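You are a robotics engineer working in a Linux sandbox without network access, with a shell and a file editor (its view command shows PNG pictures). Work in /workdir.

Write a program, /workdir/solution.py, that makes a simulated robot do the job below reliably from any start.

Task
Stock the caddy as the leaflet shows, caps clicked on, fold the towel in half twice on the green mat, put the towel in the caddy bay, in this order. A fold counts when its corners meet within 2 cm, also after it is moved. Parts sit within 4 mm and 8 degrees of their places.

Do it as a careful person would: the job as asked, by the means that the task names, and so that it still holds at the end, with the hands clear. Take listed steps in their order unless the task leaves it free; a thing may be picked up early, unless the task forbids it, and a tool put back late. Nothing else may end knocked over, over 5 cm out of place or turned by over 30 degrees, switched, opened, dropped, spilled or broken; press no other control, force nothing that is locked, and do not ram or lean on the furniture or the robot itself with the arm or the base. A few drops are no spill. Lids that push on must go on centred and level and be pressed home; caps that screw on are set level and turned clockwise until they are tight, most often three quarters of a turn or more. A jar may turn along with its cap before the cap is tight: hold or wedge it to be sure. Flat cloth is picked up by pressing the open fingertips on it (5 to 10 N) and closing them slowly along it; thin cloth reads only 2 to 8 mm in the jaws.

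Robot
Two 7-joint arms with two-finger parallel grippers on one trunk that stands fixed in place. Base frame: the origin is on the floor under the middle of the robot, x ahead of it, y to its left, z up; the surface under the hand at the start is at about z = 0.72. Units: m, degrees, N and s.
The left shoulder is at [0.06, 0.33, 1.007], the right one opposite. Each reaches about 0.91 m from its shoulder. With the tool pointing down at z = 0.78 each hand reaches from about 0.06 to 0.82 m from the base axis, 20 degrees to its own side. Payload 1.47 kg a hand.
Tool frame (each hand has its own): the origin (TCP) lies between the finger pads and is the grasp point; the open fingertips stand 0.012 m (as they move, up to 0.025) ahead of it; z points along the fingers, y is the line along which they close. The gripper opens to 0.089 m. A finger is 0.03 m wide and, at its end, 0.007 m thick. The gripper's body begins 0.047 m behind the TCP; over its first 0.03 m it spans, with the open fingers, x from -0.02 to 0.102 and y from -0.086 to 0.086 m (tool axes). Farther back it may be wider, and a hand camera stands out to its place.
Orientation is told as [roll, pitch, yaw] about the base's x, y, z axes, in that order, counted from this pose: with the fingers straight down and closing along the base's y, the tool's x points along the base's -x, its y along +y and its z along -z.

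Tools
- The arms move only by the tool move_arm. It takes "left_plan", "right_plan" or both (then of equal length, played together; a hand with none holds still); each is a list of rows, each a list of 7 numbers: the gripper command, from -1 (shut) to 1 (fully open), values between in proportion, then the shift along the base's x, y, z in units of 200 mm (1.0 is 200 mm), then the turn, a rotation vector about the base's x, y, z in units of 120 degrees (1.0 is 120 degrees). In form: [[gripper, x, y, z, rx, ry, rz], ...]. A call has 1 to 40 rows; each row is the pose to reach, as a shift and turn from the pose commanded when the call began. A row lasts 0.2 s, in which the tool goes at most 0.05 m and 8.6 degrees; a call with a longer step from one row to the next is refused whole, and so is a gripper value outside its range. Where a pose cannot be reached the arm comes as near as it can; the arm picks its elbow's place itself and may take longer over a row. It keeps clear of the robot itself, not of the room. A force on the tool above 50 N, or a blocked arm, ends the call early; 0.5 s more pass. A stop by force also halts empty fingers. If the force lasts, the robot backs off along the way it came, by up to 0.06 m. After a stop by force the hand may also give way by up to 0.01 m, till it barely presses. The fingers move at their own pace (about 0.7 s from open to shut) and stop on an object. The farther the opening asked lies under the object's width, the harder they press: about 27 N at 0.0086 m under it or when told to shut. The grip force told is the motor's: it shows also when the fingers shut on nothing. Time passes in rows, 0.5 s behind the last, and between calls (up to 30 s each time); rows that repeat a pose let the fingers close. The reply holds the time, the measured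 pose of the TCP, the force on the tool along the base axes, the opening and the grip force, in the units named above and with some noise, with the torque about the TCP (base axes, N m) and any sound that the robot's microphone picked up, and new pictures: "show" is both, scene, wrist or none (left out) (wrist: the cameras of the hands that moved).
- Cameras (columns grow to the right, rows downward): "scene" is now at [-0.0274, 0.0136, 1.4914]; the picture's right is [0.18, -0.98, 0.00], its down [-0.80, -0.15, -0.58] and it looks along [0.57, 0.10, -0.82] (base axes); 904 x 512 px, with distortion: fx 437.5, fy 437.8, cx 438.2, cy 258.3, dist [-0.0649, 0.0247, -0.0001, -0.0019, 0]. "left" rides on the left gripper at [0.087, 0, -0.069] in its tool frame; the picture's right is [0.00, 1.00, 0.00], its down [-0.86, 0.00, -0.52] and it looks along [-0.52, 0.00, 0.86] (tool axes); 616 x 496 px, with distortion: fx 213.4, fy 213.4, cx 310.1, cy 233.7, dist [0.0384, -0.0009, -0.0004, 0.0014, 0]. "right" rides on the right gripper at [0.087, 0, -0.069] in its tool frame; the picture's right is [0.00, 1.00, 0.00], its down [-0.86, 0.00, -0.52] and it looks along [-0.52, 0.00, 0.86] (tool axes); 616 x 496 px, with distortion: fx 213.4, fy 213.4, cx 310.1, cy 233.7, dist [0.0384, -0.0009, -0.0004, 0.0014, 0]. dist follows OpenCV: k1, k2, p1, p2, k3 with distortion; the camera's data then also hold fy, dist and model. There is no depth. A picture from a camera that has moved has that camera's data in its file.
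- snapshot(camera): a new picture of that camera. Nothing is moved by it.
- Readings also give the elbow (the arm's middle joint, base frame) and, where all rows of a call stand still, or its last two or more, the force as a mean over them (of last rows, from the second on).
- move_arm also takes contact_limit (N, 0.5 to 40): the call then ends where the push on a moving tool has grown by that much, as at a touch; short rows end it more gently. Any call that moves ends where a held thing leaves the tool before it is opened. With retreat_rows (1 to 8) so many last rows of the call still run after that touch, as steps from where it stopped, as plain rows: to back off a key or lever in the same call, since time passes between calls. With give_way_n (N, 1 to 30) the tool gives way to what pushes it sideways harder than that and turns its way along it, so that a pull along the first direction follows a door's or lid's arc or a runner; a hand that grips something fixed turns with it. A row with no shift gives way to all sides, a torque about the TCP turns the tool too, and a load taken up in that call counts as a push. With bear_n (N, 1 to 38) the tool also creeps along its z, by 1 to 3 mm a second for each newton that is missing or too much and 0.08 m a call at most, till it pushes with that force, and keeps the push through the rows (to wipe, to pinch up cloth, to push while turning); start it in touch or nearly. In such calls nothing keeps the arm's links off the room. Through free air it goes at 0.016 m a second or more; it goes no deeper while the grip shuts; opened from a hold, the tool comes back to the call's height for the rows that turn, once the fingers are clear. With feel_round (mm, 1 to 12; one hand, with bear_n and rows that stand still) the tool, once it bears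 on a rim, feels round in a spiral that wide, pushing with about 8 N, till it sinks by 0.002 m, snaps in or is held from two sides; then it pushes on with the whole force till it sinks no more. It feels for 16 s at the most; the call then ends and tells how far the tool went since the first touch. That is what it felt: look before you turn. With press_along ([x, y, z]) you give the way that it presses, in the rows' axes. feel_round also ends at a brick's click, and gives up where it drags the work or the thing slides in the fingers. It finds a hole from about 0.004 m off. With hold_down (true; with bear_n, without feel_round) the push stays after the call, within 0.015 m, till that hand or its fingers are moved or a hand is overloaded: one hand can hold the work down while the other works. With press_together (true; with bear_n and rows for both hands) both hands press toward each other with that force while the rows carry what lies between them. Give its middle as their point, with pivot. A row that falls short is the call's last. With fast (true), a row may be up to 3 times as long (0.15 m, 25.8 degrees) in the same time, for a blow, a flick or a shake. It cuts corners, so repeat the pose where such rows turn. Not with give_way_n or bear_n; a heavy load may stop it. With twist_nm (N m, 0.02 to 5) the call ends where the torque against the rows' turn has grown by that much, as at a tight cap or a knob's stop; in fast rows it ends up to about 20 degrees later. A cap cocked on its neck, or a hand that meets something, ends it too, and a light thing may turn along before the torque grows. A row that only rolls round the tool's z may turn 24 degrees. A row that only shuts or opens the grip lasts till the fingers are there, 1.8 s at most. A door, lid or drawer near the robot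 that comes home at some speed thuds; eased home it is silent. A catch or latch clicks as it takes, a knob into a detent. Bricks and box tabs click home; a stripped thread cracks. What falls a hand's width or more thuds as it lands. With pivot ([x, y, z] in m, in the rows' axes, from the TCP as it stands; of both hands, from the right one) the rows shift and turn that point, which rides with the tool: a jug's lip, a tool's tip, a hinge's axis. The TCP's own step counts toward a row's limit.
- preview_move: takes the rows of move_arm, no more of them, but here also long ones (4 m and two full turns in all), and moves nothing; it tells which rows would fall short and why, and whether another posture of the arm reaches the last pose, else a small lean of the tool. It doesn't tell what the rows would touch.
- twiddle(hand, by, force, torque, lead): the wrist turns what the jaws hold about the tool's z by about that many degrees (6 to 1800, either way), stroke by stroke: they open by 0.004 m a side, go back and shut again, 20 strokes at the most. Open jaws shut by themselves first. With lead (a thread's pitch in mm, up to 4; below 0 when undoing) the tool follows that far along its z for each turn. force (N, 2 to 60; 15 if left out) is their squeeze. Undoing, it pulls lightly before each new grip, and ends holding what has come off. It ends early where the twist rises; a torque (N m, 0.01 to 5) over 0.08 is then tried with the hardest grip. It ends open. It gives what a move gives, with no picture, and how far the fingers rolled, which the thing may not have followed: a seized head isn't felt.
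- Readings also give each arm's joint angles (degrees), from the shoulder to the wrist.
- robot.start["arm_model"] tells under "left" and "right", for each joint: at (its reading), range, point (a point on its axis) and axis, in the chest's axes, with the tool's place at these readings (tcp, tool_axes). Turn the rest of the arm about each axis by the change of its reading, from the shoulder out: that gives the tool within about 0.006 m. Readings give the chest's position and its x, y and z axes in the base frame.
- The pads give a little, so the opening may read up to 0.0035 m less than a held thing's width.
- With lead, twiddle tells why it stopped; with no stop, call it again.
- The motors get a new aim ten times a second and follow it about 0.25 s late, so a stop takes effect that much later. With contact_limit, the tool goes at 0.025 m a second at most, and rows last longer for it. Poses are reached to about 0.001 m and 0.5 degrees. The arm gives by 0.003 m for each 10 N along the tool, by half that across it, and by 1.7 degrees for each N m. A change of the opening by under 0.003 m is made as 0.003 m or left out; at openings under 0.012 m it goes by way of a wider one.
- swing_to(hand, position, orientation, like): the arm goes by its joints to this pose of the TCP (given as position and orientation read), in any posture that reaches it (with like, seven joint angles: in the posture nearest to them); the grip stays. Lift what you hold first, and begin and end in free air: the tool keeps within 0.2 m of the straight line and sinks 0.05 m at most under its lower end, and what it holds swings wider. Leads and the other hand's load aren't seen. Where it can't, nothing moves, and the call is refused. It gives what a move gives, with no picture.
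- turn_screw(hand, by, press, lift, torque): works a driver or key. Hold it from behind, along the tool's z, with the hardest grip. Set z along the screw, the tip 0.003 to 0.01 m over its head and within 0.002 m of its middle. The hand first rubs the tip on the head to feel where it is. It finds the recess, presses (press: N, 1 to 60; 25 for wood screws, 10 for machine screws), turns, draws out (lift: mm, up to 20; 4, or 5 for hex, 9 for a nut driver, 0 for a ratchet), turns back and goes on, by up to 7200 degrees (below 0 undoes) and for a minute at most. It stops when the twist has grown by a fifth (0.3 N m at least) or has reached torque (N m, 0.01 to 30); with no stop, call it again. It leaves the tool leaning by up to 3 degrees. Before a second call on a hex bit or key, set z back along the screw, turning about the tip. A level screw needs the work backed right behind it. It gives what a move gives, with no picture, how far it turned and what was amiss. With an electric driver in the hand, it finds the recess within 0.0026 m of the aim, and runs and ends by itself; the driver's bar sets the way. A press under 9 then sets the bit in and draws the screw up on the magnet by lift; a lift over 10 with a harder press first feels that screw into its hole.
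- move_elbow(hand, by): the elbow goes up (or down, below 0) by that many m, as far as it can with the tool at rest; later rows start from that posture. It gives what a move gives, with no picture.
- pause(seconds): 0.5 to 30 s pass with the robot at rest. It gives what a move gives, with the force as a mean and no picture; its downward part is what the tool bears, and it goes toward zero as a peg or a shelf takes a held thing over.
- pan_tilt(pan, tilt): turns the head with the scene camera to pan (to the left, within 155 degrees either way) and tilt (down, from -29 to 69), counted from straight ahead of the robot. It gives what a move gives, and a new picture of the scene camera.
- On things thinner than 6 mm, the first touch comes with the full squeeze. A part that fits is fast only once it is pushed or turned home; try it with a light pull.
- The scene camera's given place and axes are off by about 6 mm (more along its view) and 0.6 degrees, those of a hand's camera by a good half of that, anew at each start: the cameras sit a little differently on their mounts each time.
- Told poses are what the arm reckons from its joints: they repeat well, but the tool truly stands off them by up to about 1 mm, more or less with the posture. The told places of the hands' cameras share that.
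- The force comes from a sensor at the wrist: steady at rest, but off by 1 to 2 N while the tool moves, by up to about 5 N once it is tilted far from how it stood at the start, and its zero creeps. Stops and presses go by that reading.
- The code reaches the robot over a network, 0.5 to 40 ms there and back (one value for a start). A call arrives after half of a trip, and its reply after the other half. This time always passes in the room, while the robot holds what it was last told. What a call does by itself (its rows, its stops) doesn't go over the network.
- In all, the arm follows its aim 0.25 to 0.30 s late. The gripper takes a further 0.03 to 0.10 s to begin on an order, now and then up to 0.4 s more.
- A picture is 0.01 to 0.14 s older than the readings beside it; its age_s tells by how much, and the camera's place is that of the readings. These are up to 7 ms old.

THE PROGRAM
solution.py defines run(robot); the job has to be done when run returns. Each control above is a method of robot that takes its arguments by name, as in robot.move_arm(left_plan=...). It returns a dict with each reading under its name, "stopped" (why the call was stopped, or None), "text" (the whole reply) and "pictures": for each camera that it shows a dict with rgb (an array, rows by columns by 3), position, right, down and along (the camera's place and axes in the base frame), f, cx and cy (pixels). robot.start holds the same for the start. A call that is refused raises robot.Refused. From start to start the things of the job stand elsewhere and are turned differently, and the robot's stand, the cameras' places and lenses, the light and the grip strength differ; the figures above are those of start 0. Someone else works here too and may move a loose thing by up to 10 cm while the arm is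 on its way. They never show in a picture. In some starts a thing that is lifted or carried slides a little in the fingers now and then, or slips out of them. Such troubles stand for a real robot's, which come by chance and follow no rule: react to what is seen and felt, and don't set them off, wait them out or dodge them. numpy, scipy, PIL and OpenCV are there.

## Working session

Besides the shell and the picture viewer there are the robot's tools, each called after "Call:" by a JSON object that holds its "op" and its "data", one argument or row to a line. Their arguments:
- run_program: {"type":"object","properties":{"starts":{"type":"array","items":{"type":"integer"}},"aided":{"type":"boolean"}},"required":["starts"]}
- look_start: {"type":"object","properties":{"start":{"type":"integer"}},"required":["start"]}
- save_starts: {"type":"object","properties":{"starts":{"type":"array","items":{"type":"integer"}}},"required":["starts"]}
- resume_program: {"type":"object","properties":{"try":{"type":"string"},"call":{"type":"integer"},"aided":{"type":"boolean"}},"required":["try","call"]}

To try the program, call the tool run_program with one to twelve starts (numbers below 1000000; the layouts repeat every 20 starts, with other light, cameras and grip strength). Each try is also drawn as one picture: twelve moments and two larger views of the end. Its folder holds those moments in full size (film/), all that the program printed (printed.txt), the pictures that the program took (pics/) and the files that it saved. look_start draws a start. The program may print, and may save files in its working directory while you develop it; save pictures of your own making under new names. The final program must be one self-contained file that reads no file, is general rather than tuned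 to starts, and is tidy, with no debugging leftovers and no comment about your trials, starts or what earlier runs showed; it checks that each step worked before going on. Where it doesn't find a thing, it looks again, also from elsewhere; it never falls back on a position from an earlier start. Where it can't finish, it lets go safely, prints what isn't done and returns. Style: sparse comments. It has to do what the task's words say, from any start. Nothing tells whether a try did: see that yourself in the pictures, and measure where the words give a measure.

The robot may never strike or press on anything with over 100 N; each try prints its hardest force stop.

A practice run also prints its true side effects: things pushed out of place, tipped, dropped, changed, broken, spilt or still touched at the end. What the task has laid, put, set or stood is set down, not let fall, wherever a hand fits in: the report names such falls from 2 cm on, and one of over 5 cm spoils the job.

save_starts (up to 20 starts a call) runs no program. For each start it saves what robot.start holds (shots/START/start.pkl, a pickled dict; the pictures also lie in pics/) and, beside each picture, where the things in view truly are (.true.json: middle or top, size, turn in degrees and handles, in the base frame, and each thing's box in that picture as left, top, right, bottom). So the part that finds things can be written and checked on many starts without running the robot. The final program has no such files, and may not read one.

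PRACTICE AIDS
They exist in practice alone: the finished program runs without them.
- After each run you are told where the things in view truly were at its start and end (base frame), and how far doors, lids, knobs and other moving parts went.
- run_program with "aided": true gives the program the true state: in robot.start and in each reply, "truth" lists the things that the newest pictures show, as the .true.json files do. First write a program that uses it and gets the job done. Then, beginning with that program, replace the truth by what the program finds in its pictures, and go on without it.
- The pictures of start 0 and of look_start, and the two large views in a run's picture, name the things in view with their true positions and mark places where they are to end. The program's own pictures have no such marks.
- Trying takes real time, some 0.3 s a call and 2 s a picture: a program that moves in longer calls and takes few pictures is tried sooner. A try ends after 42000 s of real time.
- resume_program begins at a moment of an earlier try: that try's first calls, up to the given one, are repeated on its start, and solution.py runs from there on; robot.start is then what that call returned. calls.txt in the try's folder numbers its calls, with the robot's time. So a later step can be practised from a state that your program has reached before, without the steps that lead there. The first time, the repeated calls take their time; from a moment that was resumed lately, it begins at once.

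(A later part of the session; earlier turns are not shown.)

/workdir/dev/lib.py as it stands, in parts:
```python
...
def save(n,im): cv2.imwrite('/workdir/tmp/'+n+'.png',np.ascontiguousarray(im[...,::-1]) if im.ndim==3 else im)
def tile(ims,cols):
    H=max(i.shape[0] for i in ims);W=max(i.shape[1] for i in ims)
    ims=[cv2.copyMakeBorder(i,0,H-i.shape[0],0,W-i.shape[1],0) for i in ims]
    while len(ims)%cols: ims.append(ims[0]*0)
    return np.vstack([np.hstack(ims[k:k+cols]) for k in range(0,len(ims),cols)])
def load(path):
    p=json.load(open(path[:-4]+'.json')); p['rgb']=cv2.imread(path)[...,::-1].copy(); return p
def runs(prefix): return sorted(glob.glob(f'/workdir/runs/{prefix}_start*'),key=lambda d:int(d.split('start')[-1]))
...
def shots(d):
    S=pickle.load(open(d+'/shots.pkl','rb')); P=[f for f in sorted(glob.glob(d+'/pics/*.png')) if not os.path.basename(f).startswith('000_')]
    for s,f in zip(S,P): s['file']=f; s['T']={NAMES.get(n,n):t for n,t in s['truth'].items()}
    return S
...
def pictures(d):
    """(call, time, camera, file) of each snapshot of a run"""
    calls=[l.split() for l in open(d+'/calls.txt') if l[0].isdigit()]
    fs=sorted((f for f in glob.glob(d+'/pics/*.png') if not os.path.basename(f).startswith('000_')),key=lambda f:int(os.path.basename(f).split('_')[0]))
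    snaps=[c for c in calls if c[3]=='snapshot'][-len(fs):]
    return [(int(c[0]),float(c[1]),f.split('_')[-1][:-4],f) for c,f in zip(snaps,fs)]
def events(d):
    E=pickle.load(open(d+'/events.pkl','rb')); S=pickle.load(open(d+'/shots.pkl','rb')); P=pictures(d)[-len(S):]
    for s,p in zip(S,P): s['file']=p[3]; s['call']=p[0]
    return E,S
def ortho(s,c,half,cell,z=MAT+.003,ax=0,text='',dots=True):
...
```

View /workdir/tmp/a.png

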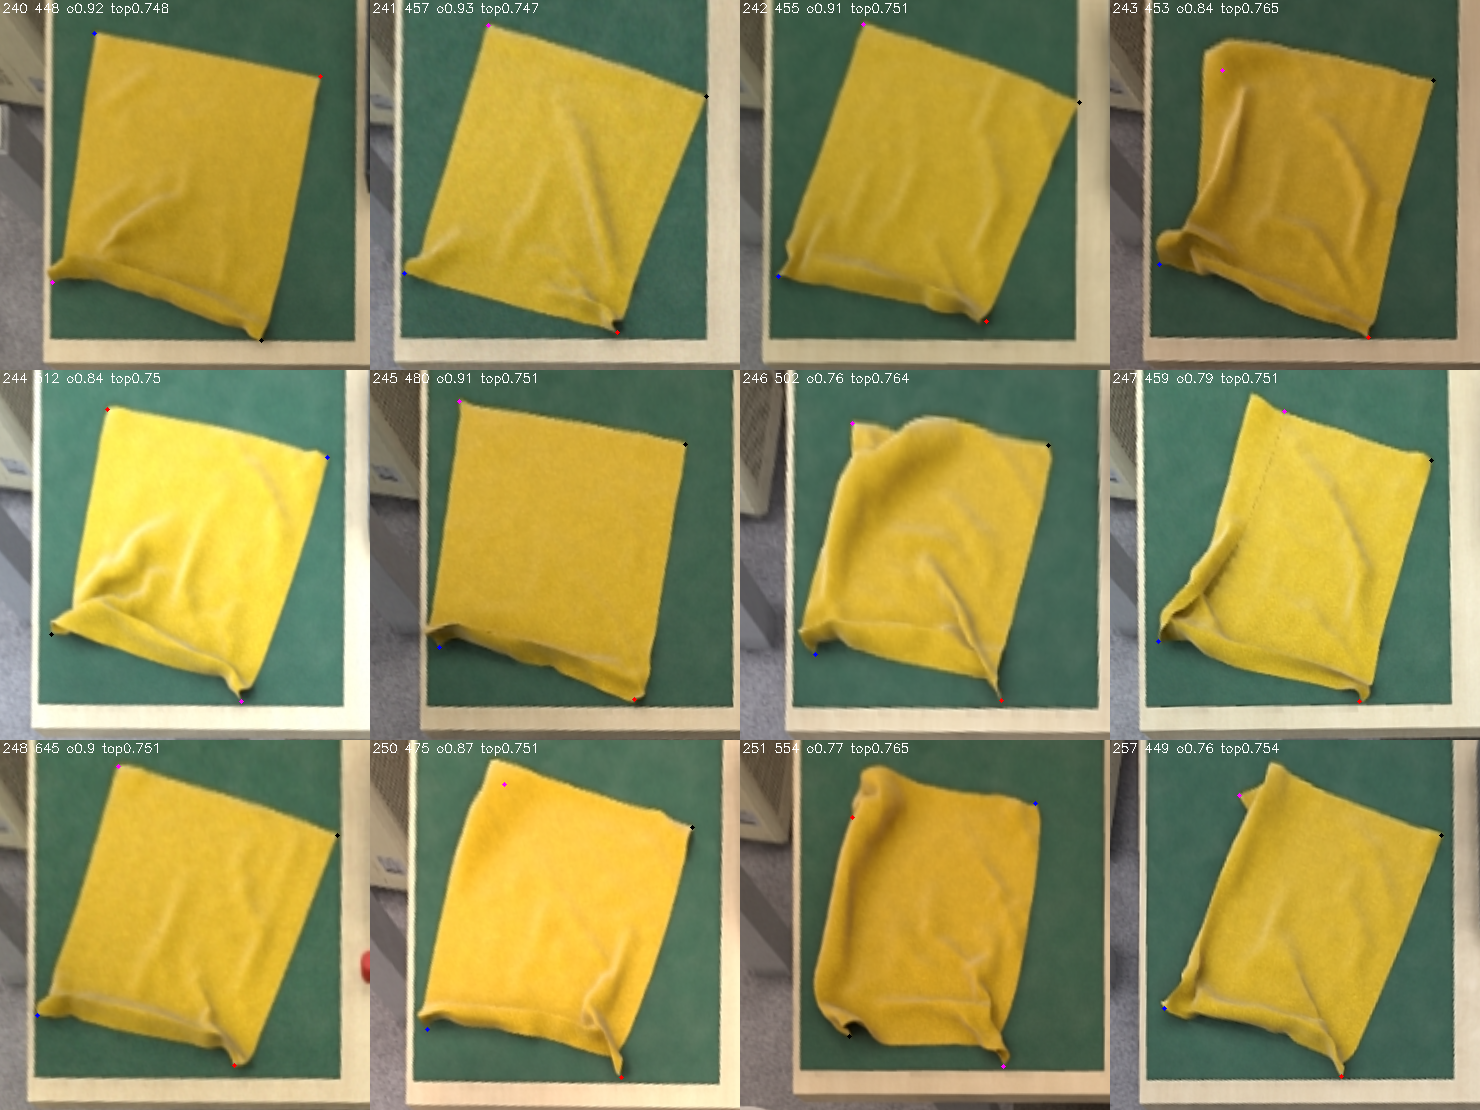

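```bash
cd /workdir && cat > dev/t44b.py <<'EOF'
exec(open('/workdir/dev/lib.py').read())
ims=[]
for d in runs('035')+runs('036'):
    S=pickle.load(open(d+'/shots.pkl','rb')); P=pictures(d)[-len(S):]
    for s,p in zip(S,P): s['file']=p[3]
    st=pickle.load(open(d+'/states.pkl','rb')) if os.path.exists(d+'/states.pkl') else []
    for e in st[1:]:
        s=[s for s in S if s['camera']=='scene' and abs(s['t']-e['t'])<.01]
        if not s: continue
        t=s[0]['truth'].get('towel')
        if t and e['folds']==0 and t['lies_open']>.45:
            ims.append(ortho(s[0],t['centre'],.24,.0019,text=f"{d[-12:-9]} {d[-3:]} {e['t']:.0f} o{t['lies_open']}")); break
print(len(ims)); save('a',tile(ims,6))
EOF
python3 dev/t44b.py; grep -h -A14 "STEP" runs/035_start202/log.txt | cut -c1-150 | head -24
```

```text
21
STEP 319.2 folds 0
   true [[0.535, 0.346, 0.723], [0.598, 0.261, 0.76], [0.581, 0.204, 0.723], [0.371, 0.29, 0.723]] open 0.3 top 0.776 DIST [70, 112, 149, 173, 227, 23
   quad [[0.621, 0.364], [0.357, 0.371], [0.397, 0.236], [0.567, 0.17]] sides [0.264 0.141 0.182 0.201] skew 0.034 gaps [0.024 0.059 0.009 0.03 ] fill
  scoop left [0.346 0.29 ] 4 from [0.362 0.297] -7 true corner 3 at 25 z 0.723
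   pinch 339.9 {'left': 0.0029}
   towel [[0.332, 0.016, 0.897], [0.298, -0.037, 0.808], [0.37, 0.055, 0.97], [0.346, 0.064, 1.179]] open 0.15 top 1.209 sides [0.286 0.109 0.2   0.21
  tail 0.405 35 true corner 1 at 5 z 0.725
  scoop left [0.436 0.121] 34 from [0.439 0.122] 35 true corner 1 at 1 z 0.725
   !! 364.5 ['stopped in row 2 (left hand): the held thing left the tool; the commanded pose is now the measured one'] [[22, 18, 9, 137, -64, 28, 123]
   pinch 367.2 {'left': 0.0}
  scoop left [0.438 0.119] 33 from [0.439 0.122] 35 true corner 1 at 1 z 0.725
   pinch 382.7 {'left': 0.0029}
   towel [[0.329, 0.05, 0.938], [0.342, 0.073, 1.211], [0.367, 0.045, 0.871], [0.288, 0.061, 0.764]] open 0.15 top 1.211 sides [0.179 0.274 0.342 0.13
  tail 0.414 28 true corner 3 at 4 z 0.724
  scoop right [0.377 0.18 ] 27 from [0.381 0.18 ] 28 true corner 3 at 0 z 0.724
--
STEP 461.9 folds 0
   true [[0.337, 0.168, 0.731], [0.406, 0.44, 0.736], [0.736, 0.336, 0.723], [0.647, 0.052, 0.723]] open 0.92 top 0.746 DIST [281, 298, 331, 346, 433,
   quad [[0.737, 0.334], [0.403, 0.44], [0.35, 0.163], [0.649, 0.052]] sides [0.351 0.282 0.319 0.295] skew 0.036 gaps [0.005 0.008 0.005 0.006] fille
   pinch 484.8 {'left': 0.0067, 'right': 0.0024}
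   span 0.253 [0.0029, 0.0024]
   towel [[0.689, 0.203, 0.765], [0.518, 0.436, 0.777], [0.56, 0.452, 0.779], [0.689, 0.187, 0.767]] open 0.13 top 0.939 sides [0.016 0.289 0.045 0.29
STEP 502.1 folds 1
   true [[0.653, 0.178, 0.723], [0.487, 0.425, 0.723], [0.49, 0.425, 0.725], [0.653, 0.177, 0.725]] open 0.51 top 0.74 DIST [2, 4, 296, 297, 298, 298]
```

View /workdir/tmp/a.png

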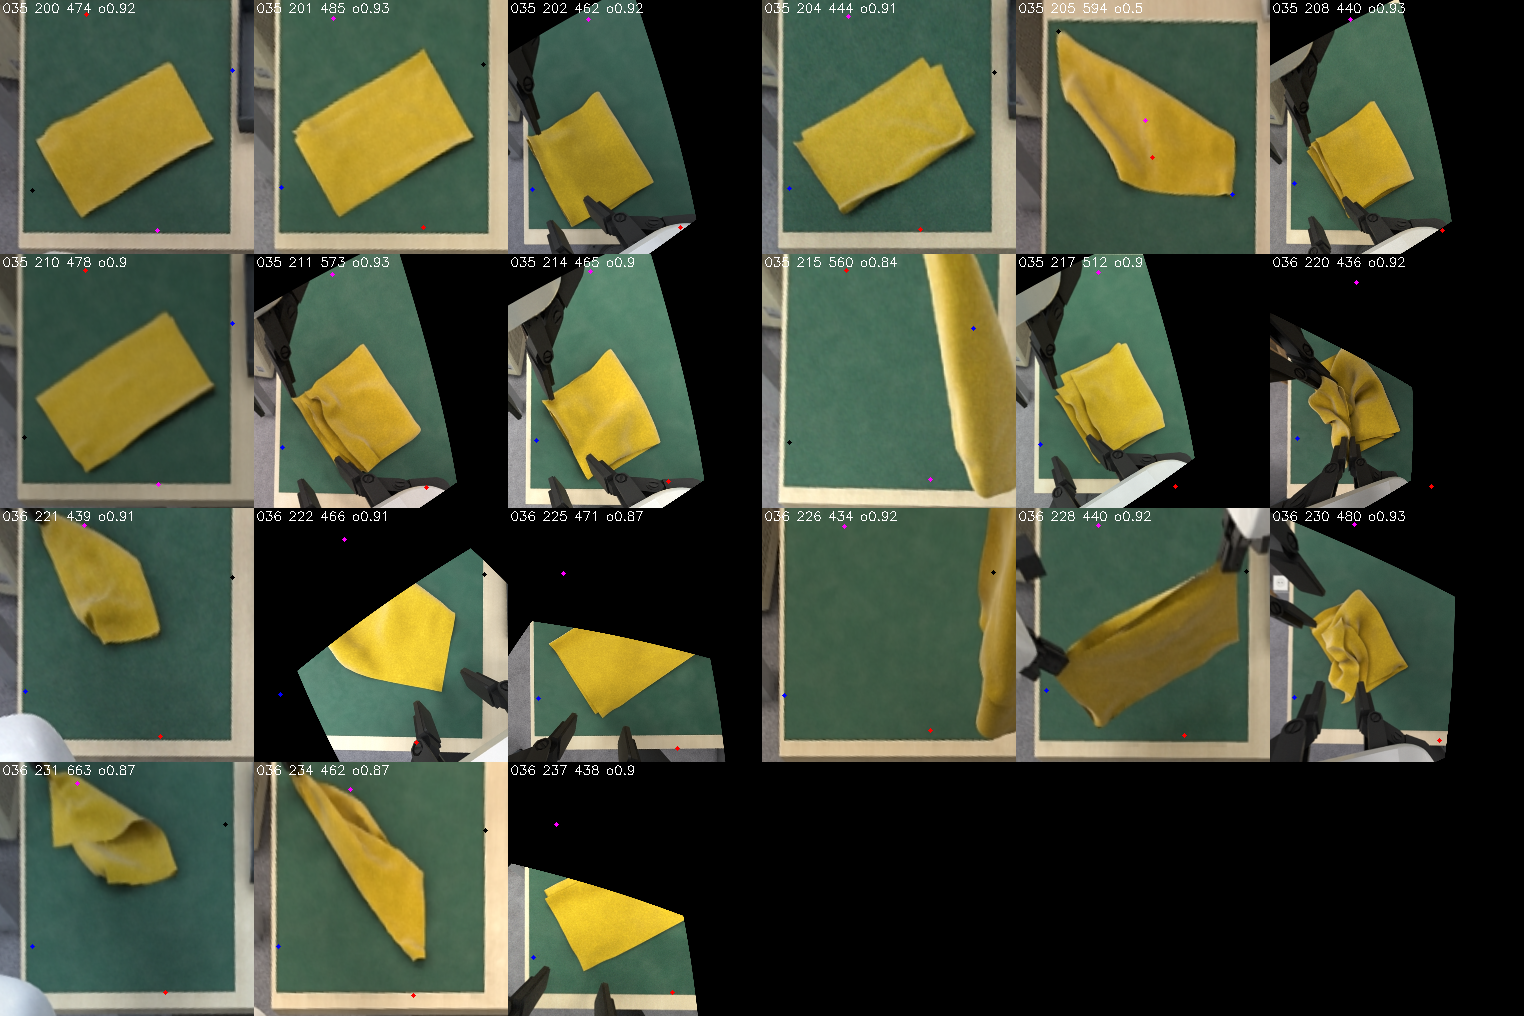

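```bash
cd /workdir && cat > dev/t44b.py <<'EOF'
exec(open('/workdir/dev/lib.py').read())
ims=[]
for d in runs('035')+runs('036'):
    S=pickle.load(open(d+'/shots.pkl','rb')); P=pictures(d)
    st=pickle.load(open(d+'/states.pkl','rb')) if os.path.exists(d+'/states.pkl') else []
    for e in st[1:]:
        s=[s for s in S if s['camera']=='scene' and abs(s['t']-e['t'])<.01]
        if not s: continue
        s=s[0]; t=s['truth'].get('towel')
        s['file']=min((p for p in P if p[2]=='scene'),key=lambda p:abs(p[1]-s['t']))[3]
        if t and e['folds']==0 and t['lies_open']>.55:
            ims.append(ortho(s,t['centre'],.24,.0019,text=f"{d[-12:-9]} {d[-3:]} {e['t']:.0f} o{t['lies_open']}")); break
print(len(ims)); save('a',tile(ims,6))
EOF
python3 dev/t44b.py
```

```text
20
```

View /workdir/tmp/a.png

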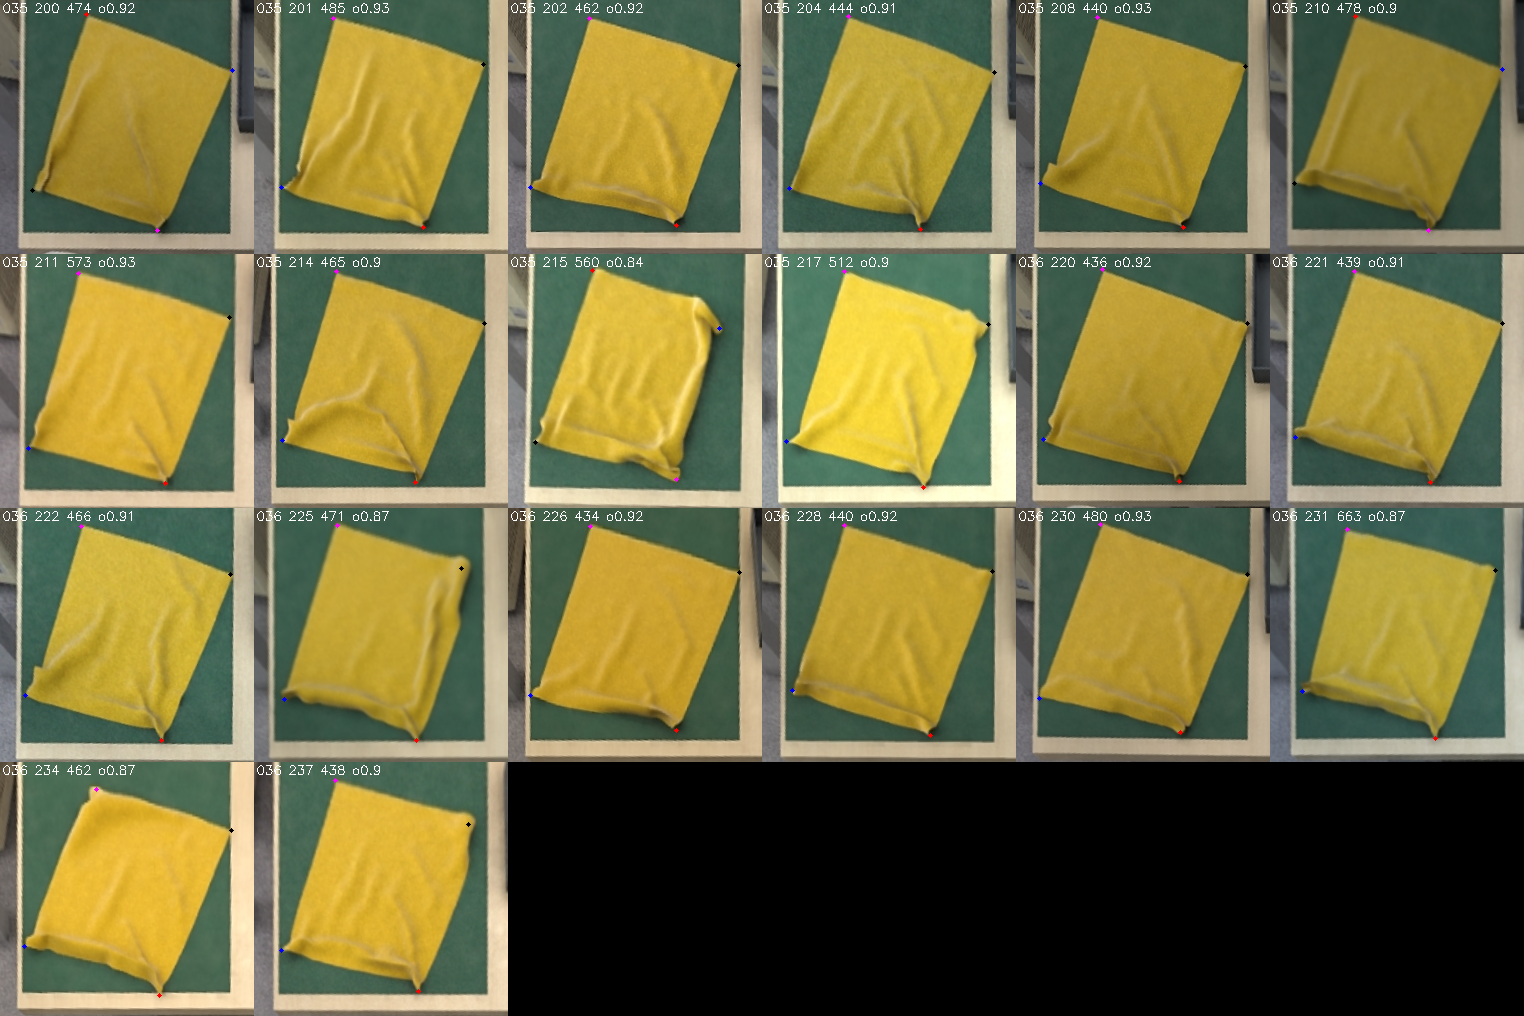

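```bash
cd /workdir && cat dev/t43c.py; python3 dev/t43c.py 043
```

```text
exec(open('/workdir/dev/lib.py').read())
np.set_printoptions(precision=0,suppress=True)
ims=[]
for d in runs(sys.argv[1]):
    E,S=events(d)
    for k,e in enumerate(E):
        if e['tag']=='fold1':
            c=e['c'][:,:2]; nxt=next(x for x in E[k:] if x['tag']=='step'); out=[]
            for side,sg in (('left',E[k-2]),('right',E[k-1])):
                f=np.linalg.norm(c-sg['seen'],axis=1).argmin(); n=min(((f+1)%4,(f-1)%4),key=lambda j:np.linalg.norm(c[j]-e[side]))
                u=unit(c[n]-c[f]); inward=np.array([-u[1],u[0]])*SIDES[side]
                p=e[side]-c[f]; r=nxt['c'][n]-nxt['c'][f]
                out.append(f"{side[0]}: seen-true {np.array([(sg['seen']-c[f])@u,(sg['seen']-c[f])@inward])*1000} scene {np.array([(sg['guess']-c[f])@u,(sg['guess']-c[f])@inward])*1000} pinch {np.array([p@u,p@inward])*1000} edge {np.linalg.norm(c[n]-c[f])*1000:.0f}"
                  +(f" -> near-far out {r[:2]@toward(30)*1000:.0f} lat {r[:2]@toward(120)*1000*SIDES[side]:.0f} z {r[2]*1000:.0f}" if nxt['folds']==1 else ' FAIL'))
            print(d[-3:],round(e['t']),'\n        '.join(out))
            if nxt['folds']==1: ims.append(ortho(S[nxt['shot']],nxt['towel']['centre'],.19,.0011,ax=30,text=f"{d[-3:]} {nxt['t']:.0f}"))
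save('a',tile(ims,5))
240 457 l: seen-true [-0.  1.] scene [-2. -0.] pinch [179.   0.] edge 334 FAIL
        r: seen-true [-1. -1.] scene [ 0. -2.] pinch [179.  -4.] edge 354 FAIL
240 716 l: seen-true [-0. -3.] scene [-5. -8.] pinch [179.   1.] edge 347 -> near-far out -16 lat 18 z 0
        r: seen-true [-1. -2.] scene [1. 0.] pinch [178. -16.] edge 307 -> near-far out -36 lat -14 z 7
241 466 l: seen-true [-1. -0.] scene [1. 2.] pinch [178.   0.] edge 346 -> near-far out -2 lat 1 z -1
        r: seen-true [-1. -0.] scene [-1.  1.] pinch [179.   3.] edge 333 -> near-far out -5 lat 1 z -1
242 463 l: seen-true [-2.  0.] scene [-5. -1.] pinch [178.  -0.] edge 348 FAIL
        r: seen-true [-0.  0.] scene [-7.  0.] pinch [179.  -0.] edge 311 FAIL
242 625 l: seen-true [-4. -1.] scene [-7. -3.] pinch [176.  -3.] edge 340 -> near-far out 2 lat -12 z 0
        r: seen-true [-0. -1.] scene [-7. -5.] pinch [179.  -1.] edge 341 -> near-far out -31 lat 21 z 0
242 794 l: seen-true [ -8. -15.] scene [-14. -31.] pinch [171.  -6.] edge 328 -> near-far out -35 lat -3 z -3
        r: seen-true [ 1. -4.] scene [-10. -11.] pinch [180.  -2.] edge 357 -> near-far out -30 lat 8 z 6
245 624 l: seen-true [-4. -2.] scene [-11.  -8.] pinch [176.  -2.] edge 337 -> near-far out 8 lat -15 z -15
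        r: seen-true [-2. -9.] scene [-10. -17.] pinch [178.   2.] edge 337 -> near-far out -30 lat 32 z -10
247 744 l: seen-true [-1. -0.] scene [ 4. -6.] pinch [178.  -2.] edge 351 -> near-far out -5 lat -12 z -19
        r: seen-true [-1. -1.] scene [-8.  0.] pinch [178.   0.] edge 311 -> near-far out -2 lat 2 z 0
248 653 l: seen-true [-2.  1.] scene [-6. -0.] pinch [177.  -0.] edge 345 FAIL
        r: seen-true [-1. -0.] scene [-5. -2.] pinch [178.  -7.] edge 334 FAIL
248 824 l: seen-true [-4. -1.] scene [-8. -3.] pinch [175.   1.] edge 341 -> near-far out -9 lat 10 z -9
        r: seen-true [-0.  0.] scene [-5. -1.] pinch [179.  -1.] edge 334 -> near-far out -32 lat -4 z 3
250 483 l: seen-true [ -8. -14.] scene [-28. -32.] pinch [172.  -8.] edge 336 -> near-far out 1 lat -5 z -1
        r: seen-true [ 0. -1.] scene [-2. -4.] pinch [180.   3.] edge 340 -> near-far out 4 lat 8 z -2
250 845 l: seen-true [-3. -0.] scene [-7. -8.] pinch [176.   5.] edge 342 -> near-far out -1 lat 2 z -4
        r: seen-true [-18. -17.] scene [-21. -20.] pinch [161.  -3.] edge 320 -> near-far out 14 lat 6 z 1
257 580 l: seen-true [-2. -2.] scene [-7. -3.] pinch [178.   2.] edge 346 -> near-far out 3 lat 10 z -3
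        r: seen-true [-0. -0.] scene [-1. -1.] pinch [179.  -6.] edge 329 -> near-far out -4 lat -8 z -16
```

View /workdir/tmp/a.png

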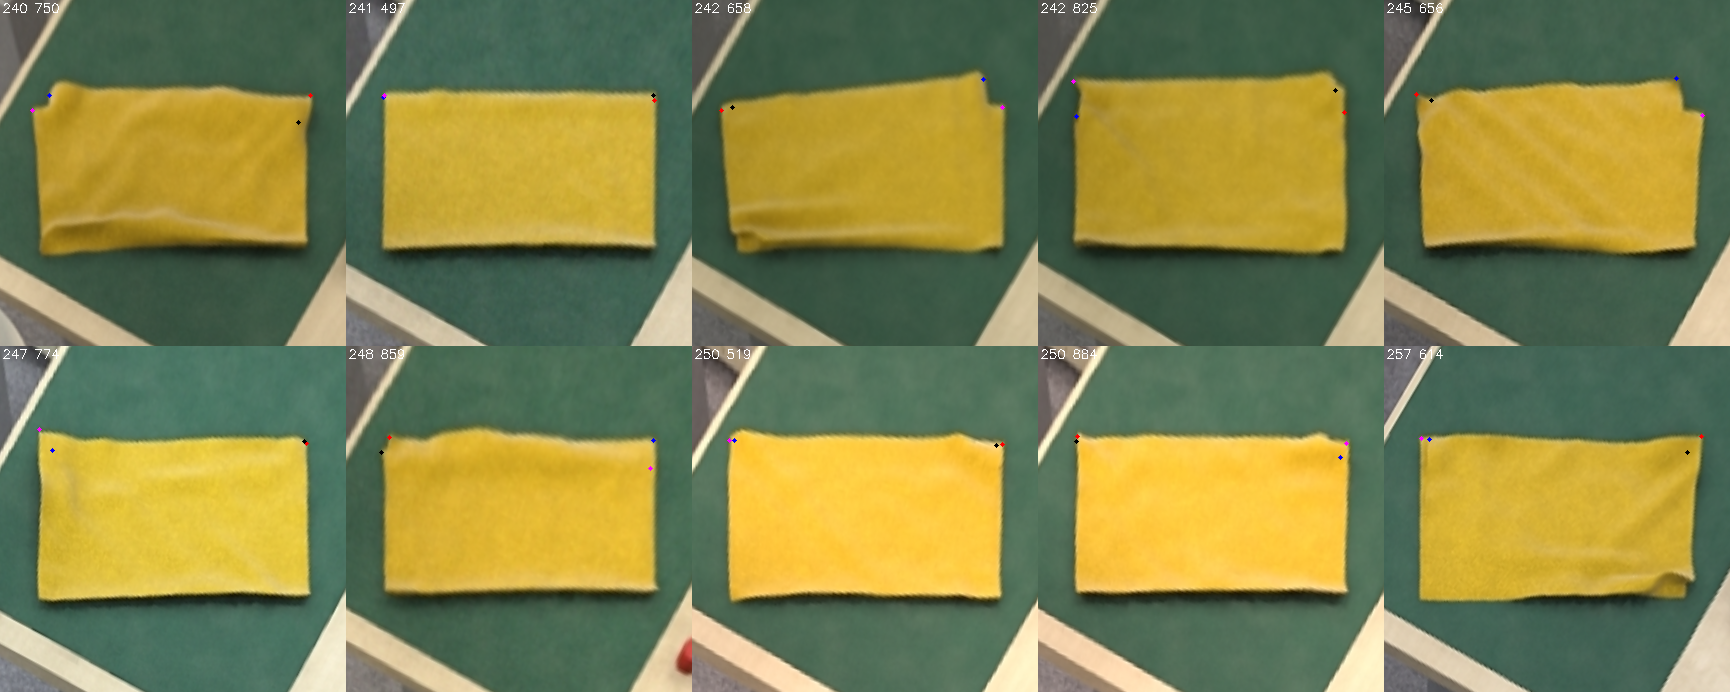

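```bash
cd /workdir && for r in 035 036 043; do for d in runs/${r}_start*; do grep -A2 "^STEP.*folds 1" $d/log.txt | grep -v "^--" | sed -e 's/true \[\[.*\]\] //' -e 's/quad \[\[.*\]\] //' | tr '\n' ' ' | sed 's/STEP/\nSTEP/g' | grep -a DIST | sed "s/^/${d:5:3} ${d: -3} /" | cut -c1-190; done; done; grep -h "towel" shots/0/pics/000_scene.true.json | head; python3 -c "
import json
for t in json.load(open('/workdir/shots/0/pics/000_scene.true.json')):
    if 'towel' in str(t): print(t)"
```

```text
035 200 STEP 507.0 folds 1    open 0.51 top 0.734 DIST [4, 8, 290, 293, 295, 299]    sides [0.291 0.163 0.298 0.175] skew 0.001 gaps [0.007 0.009 0.005 0.015] filled 1.001 
035 200 STEP 552.7 folds 1    open 0.27 top 0.742 DIST [6, 14, 17, 18, 20, 22]    sides [0.148 0.182 0.147 0.175] skew 0.009 gaps [0.012 0.006 0.002 0.003] filled 1.026 
035 201 STEP 524.4 folds 1    open 0.55 top 0.734 DIST [18, 28, 293, 294, 296, 297]    sides [0.297 0.188 0.298 0.187] skew 0.008 gaps [0.005 0.005 0.001 0.014] filled 1.013 
035 201 STEP 569.4 folds 1    open 0.28 top 0.741 DIST [9, 13, 16, 20, 25, 31]    sides [0.143 0.193 0.156 0.188] skew 0.016 gaps [0.007 0.002 0.009 0.012] filled 1.013 
035 202 STEP 502.1 folds 1    open 0.51 top 0.74 DIST [2, 4, 296, 297, 298, 298]    sides [0.297 0.176 0.297 0.162] skew 0.007 gaps [0.006 0.005 0.004 0.003] filled 1.009 
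035 204 STEP 480.3 folds 1    open 0.52 top 0.741 DIST [29, 38, 272, 294, 298, 318]    sides [0.289 0.173 0.313 0.174] skew 0.019 gaps [0.012 0.002 0.023 0.006] filled 0.984 
035 204 STEP 525.8 folds 1    open 0.26 top 0.752 DIST [23, 28, 31, 40, 51, 52]    sides [0.142 0.171 0.145 0.181] skew 0.021 gaps [0.007 0.004 0.001 0.016] filled 0.966 
035 208 STEP 479.0 folds 1    open 0.48 top 0.739 DIST [8, 10, 290, 296, 297, 303]    sides [0.294 0.163 0.298 0.163] skew 0.002 gaps [0.002 0.003 0.003 0.003] filled 1.013 
035 210 STEP 512.2 folds 1    open 0.51 top 0.738 DIST [5, 13, 293, 298, 299, 303]    sides [0.293 0.161 0.298 0.176] skew 0.007 gaps [0.011 0.011 0.005 0.009] filled 0.998 
035 210 STEP 556.9 folds 1    open 0.27 top 0.742 DIST [5, 14, 16, 16, 17, 19]    sides [0.145 0.178 0.153 0.18 ] skew 0.005 gaps [0.01  0.006 0.005 0.005] filled 1.030 
035 211 STEP 606.6 folds 1    open 0.52 top 0.737 DIST [11, 31, 287, 296, 298, 308]    sides [0.296 0.173 0.302 0.177] skew 0.010 gaps [0.004 0.005 0.011 0.004] filled 1.018 
035 214 STEP 504.5 folds 1    open 0.5 top 0.745 DIST [3, 5, 296, 296, 298, 299]    sides [0.296 0.16  0.298 0.18 ] skew 0.009 gaps [0.007 0.001 0.001 0.006] filled 1.022 
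035 217 STEP 546.6 folds 1    open 0.52 top 0.74 DIST [36, 45, 265, 294, 295, 321]    sides [0.294 0.155 0.312 0.19 ] skew 0.014 gaps [0.007 0.001 0.013 0.031] filled 1.005 
036 220 STEP 478.8 folds 1    open 0.49 top 0.746 DIST [6, 9, 291, 293, 295, 297]    sides [0.292 0.166 0.296 0.187] skew 0.017 gaps [0.004 0.008 0.001 0.004] filled 1.021 
036 221 STEP 477.0 folds 1    open 0.53 top 0.746 DIST [24, 38, 276, 293, 299, 317]    sides [0.316 0.198 0.296 0.167] skew 0.006 gaps [0.005 0.025 0.002 0.001] filled 1.006 
036 221 STEP 769.3 folds 1    open 0.52 top 0.737 DIST [10, 23, 289, 296, 298, 305]    sides [0.301 0.186 0.291 0.166] skew 0.006 gaps [0.008 0.018 0.003 0.001] filled 1.015 
036 222 STEP 505.6 folds 1    open 0.53 top 0.737 DIST [18, 42, 281, 297, 300, 316]    sides [0.316 0.186 0.295 0.185] skew 0.017 gaps [0.003 0.021 0.001 0.001] filled 1.029 
036 222 STEP 751.9 folds 1    open 0.51 top 0.749 DIST [20, 40, 277, 292, 299, 315]    sides [0.319 0.189 0.295 0.182] skew 0.017 gaps [0.005 0.035 0.001 0.015] filled 0.987 
036 225 STEP 504.8 folds 1    open 0.5 top 0.746 DIST [13, 26, 288, 290, 293, 293]    sides [0.296 0.18  0.304 0.188] skew 0.009 gaps [0.007 0.007 0.007 0.003] filled 1.018 
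036 226 STEP 590.3 folds 1    open 0.48 top 0.754 DIST [17, 28, 280, 296, 296, 312]    sides [0.318 0.165 0.303 0.167] skew 0.014 gaps [0.024 0.007 0.007 0.003] filled 1.012 
036 228 STEP 487.1 folds 1    open 0.48 top 0.738 DIST [7, 14, 289, 290, 299, 300]    sides [0.295 0.194 0.299 0.151] skew 0.021 gaps [0.008 0.007 0.01  0.001] filled 1.021 
036 228 STEP 545.6 folds 1    open 0.45 top 0.753 DIST [6, 19, 282, 285, 285, 289]    sides [0.277 0.174 0.303 0.159] skew 0.029 gaps [0.008 0.001 0.021 0.001] filled 1.016 
036 230 STEP 518.4 folds 1    open 0.47 top 0.749 DIST [4, 19, 290, 293, 295, 298]    sides [0.296 0.157 0.297 0.158] skew 0.001 gaps [0.005 0.009 0.004 0.002] filled 1.036 
036 231 STEP 704.3 folds 1    open 0.51 top 0.742 DIST [16, 20, 281, 284, 292, 294]    sides [0.294 0.183 0.29  0.162] skew 0.011 gaps [0.011 0.006 0.001 0.001] filled 1.037 
036 231 STEP 999.5 folds 1    open 0.48 top 0.745 DIST [15, 19, 290, 294, 297, 301]    sides [0.292 0.186 0.29  0.154] skew 0.010 gaps [0.006 0.009 0.005 0.001] filled 1.018 
036 237 STEP 479.6 folds 1    open 0.51 top 0.738 DIST [23, 40, 273, 296, 299, 321]    sides [0.319 0.187 0.298 0.153] skew 0.005 gaps [0.009 0.024 0.004 0.001] filled 1.010 
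043 240 STEP 749.6 folds 1    open 0.5 top 0.741 DIST [24, 39, 276, 288, 293, 306]    sides [0.291 0.161 0.303 0.18 ] skew 0.013 gaps [0.001 0.003 0.001 0.024] filled 1.015 
043 241 STEP 496.6 folds 1    open 0.51 top 0.736 DIST [2, 5, 297, 297, 298, 298]    sides [0.296 0.162 0.296 0.171] skew 0.002 gaps [0.007 0.013 0.002 0.005] filled 1.010 
043 241 STEP 543.4 folds 1    open 0.27 top 0.74 DIST [1, 8, 18, 19, 25, 25]    sides [0.151 0.182 0.144 0.178] skew 0.013 gaps [0.007 0.006 0.002 0.002] filled 1.029 
043 242 STEP 658.2 folds 1    open 0.52 top 0.737 DIST [12, 38, 279, 291, 298, 310]    sides [0.299 0.194 0.314 0.158] skew 0.001 gaps [0.006 0.008 0.026 0.009] filled 1.007 
043 242 STEP 824.9 folds 1    open 0.54 top 0.739 DIST [32, 35, 287, 288, 293, 297]    sides [0.3   0.197 0.297 0.18 ] skew 0.002 gaps [0.006 0.011 0.01  0.003] filled 1.013 
043 242 STEP 859.9 folds 1    open 0.53 top 0.739 DIST [35, 35, 286, 288, 288, 290]    sides [0.298 0.194 0.29  0.181] skew 0.004 gaps [0.009 0.014 0.011 0.003] filled 1.006 
043 245 STEP 655.5 folds 1    open 0.53 top 0.738 DIST [23, 45, 267, 283, 299, 314]    sides [0.3   0.194 0.314 0.163] skew 0.000 gaps [0.006 0.011 0.025 0.007] filled 0.993 
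043 247 STEP 773.5 folds 1    open 0.5 top 0.745 DIST [3, 23, 278, 280, 291, 293]    sides [0.3   0.169 0.286 0.175] skew 0.014 gaps [0.009 0.008 0.007 0.   ] filled 1.021 
043 248 STEP 859.2 folds 1    open 0.5 top 0.739 DIST [16, 33, 287, 290, 297, 300]    sides [0.297 0.148 0.3   0.193] skew 0.015 gaps [0.007 0.011 0.    0.017] filled 1.002 
043 250 STEP 518.9 folds 1    open 0.51 top 0.735 DIST [5, 9, 288, 293, 296, 301]    sides [0.298 0.178 0.3   0.173] skew 0.005 gaps [0.003 0.003 0.014 0.001] filled 1.023 
043 250 STEP 569.8 folds 1    open 0.27 top 0.742 DIST [7, 10, 10, 14, 22, 24]    sides [0.149 0.181 0.147 0.184] skew 0.002 gaps [0.006 0.004 0.001 0.004] filled 1.037 
043 250 STEP 883.9 folds 1    open 0.51 top 0.739 DIST [5, 15, 289, 291, 295, 297]    sides [0.295 0.165 0.299 0.174] skew 0.008 gaps [0.009 0.012 0.002 0.005] filled 1.003 
043 250 STEP 929.3 folds 1    open 0.26 top 0.742 DIST [6, 10, 16, 17, 21, 22]    sides [0.148 0.185 0.143 0.178] skew 0.011 gaps [0.006 0.003 0.002 0.001] filled 1.033 
043 257 STEP 613.6 folds 1    open 0.5 top 0.744 DIST [11, 19, 283, 292, 293, 302]    sides [0.294 0.163 0.306 0.184] skew 0.007 gaps [0.005 0.005 0.001 0.007] filled 1.025 
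{"time_s": 0.0, "things": [{"name": "cleaning caddy", "centre": [0.64, -0.042, 0.738], "size": [0.35, 0.232, 0.036], "yaw": -91.0, "tilt": 0, "foot_top_z": [0.72, 0.756], "box": [434, 173, 599, 284]}, {"name": "air duster can", "centre": [0.457, 0.109, 0.8], "size": [0.052, 0.052, 0.161], "yaw": -141.0, "tilt": 0, "foot_top_z": [0.72, 0.881], "box": [422, 235, 450, 295]}, {"name": "wipes pot", "centre": [0.469, -0.127, 0.761], "size": [0.05, 0.05, 0.082], "yaw": 5.0, "tilt": 0, "foot_top_z": [0.72, 0.802], "box": [539, 267, 571, 310]}, {"name": "blue spray bottle", "centre": [0.367, 0.034, 0.772], "size": [0.038, 0.038, 0.104], "yaw": 158.0, "tilt": 0, "foot_top_z": [0.72, 0.824], "box": [456, 300, 478, 339]}, {"name": "green spray bottle", "centre": [0.481, 0.011, 0.772], "size": [0.038, 0.038, 0.104], "yaw": -17.0, "tilt": 0, "foot_top_z": [0.72, 0.824], "box": [476, 251, 498, 292]}, {"name": "swab tube", "centre": [0.387, 0.1, 0.759], "size": [0.029, 0.029, 0.078], "yaw": 162.0, "tilt": 0, "foot_top_z": [0.72, 0.798], "box": [426, 289, 442, 322]}, {"name": "keyboard brush", "centre": [0.346, -0.156, 0.76], "size": [0.026, 0.026, 0.08], "yaw": -71.0, "tilt": 0, "foot_top_z": [0.72, 0.8], "box": [558, 333, 581, 363]}, {"name": "label remover bottle", "centre": [0.323, 0.108, 0.757], "size": [0.028, 0.028, 0.075], "yaw": -101.0, "tilt": 0, "foot_top_z": [0.72, 0.795], "box": [415, 321, 430, 351]}, {"name": "blue spray cap", "centre": [0.344, -0.104, 0.733], "size": [0.027, 0.027, 0.027], "yaw": 50.0, "tilt": 0, "foot_top_z": [0.72, 0.747], "box": [529, 341, 546, 360]}, {"name": "green spray cap", "centre": [0.372, -0.278, 0.733], "size": [0.027, 0.027, 0.027], "yaw": -128.0, "tilt": 0, "foot_top_z": [0.72, 0.747], "box": [621, 342, 641, 361]}, {"name": "red spray cap", "centre":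 [0.436, -0.066, 0.733], "size": [0.027, 0.027, 0.027], "yaw": -24.0, "tilt": 0, "foot_top_z": [0.72, 0.747], "box": [513, 296, 528, 314]}, {"name": "teal pot lid", "centre": [0.408, -0.209, 0.728], "size": [0.05, 0.05, 0.017], "yaw": 98.0, "tilt": 0, "foot_top_z": [0.72, 0.737], "box": [579, 317, 607, 344]}, {"name": "towel", "centre": [0.52, 0.37, 0.741], "corners": [[0.618, 0.389, 0.724], [0.45, 0.434, 0.725], [0.394, 0.327, 0.743], [0.547, 0.266, 0.723]], "top_z": 0.792, "own_corners": [[0.562, 0.407, 0.723], [0.575, 0.302, 0.741], [0.547, 0.266, 0.723], [0.405, 0.326, 0.723]], "lies_open": 0.25, "box": [285, 202, 374, 293]}, {"name": "green mat", "top": [0.56, 0.35, 0.722], "size": [0.396, 0.456], "yaw": -90.0}, {"name": "caddy bay", "top": [0.64, 0.028, 0.725], "size": [0.2, 0.222], "yaw": -91.0}]}
```

```bash
cd /workdir && cat dev/t43d.py; cat > dev/t44c.py <<'EOF'
exec(open('/workdir/dev/lib.py').read())
ims=[]
for d in runs('043'):
    try: E,S=events(d)
    except Exception: continue
    for e in E:
        if e['tag']=='sight' and e['hand']=='left' and e['towel']['lies_open']<.6:
            s=S[e['shot']]
            ims.append(ortho(s,e['seen'],.05,.0004,ax=30,text=f"{d[-3:]} {e['t']:.0f} o{e['towel']['lies_open']}"))
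print(len(ims)); save('a',tile(ims[:24],6))
EOF
python3 dev/t44c.py
```

```text
exec(open('/workdir/dev/lib.py').read())
ims=[]
for d,tags in (('250',('sight',)),('241',('hem','placed','combed')),('257',('combed','before probes','gathered','laid','released'))):
    E,S=events(f'/workdir/runs/043_start{d}')
    es=[e for e in E if e['tag'] in tags]
    if d=='250': es=[es[0],es[5],es[6],es[7]]
    for e in es[:6]:
        s=S[e['shot']-(e['tag']=='sight' and S[e['shot']]['camera']!=e['hand'])]
        im=load(s['file'])['rgb'][:400,58:558].copy(); cv2.putText(im,f"{d} {e['tag']} {s['t']}",(2,14),0,.5,(255,255,255),1); ims.append(im)
save('a',tile(ims[:12],4))
19
```

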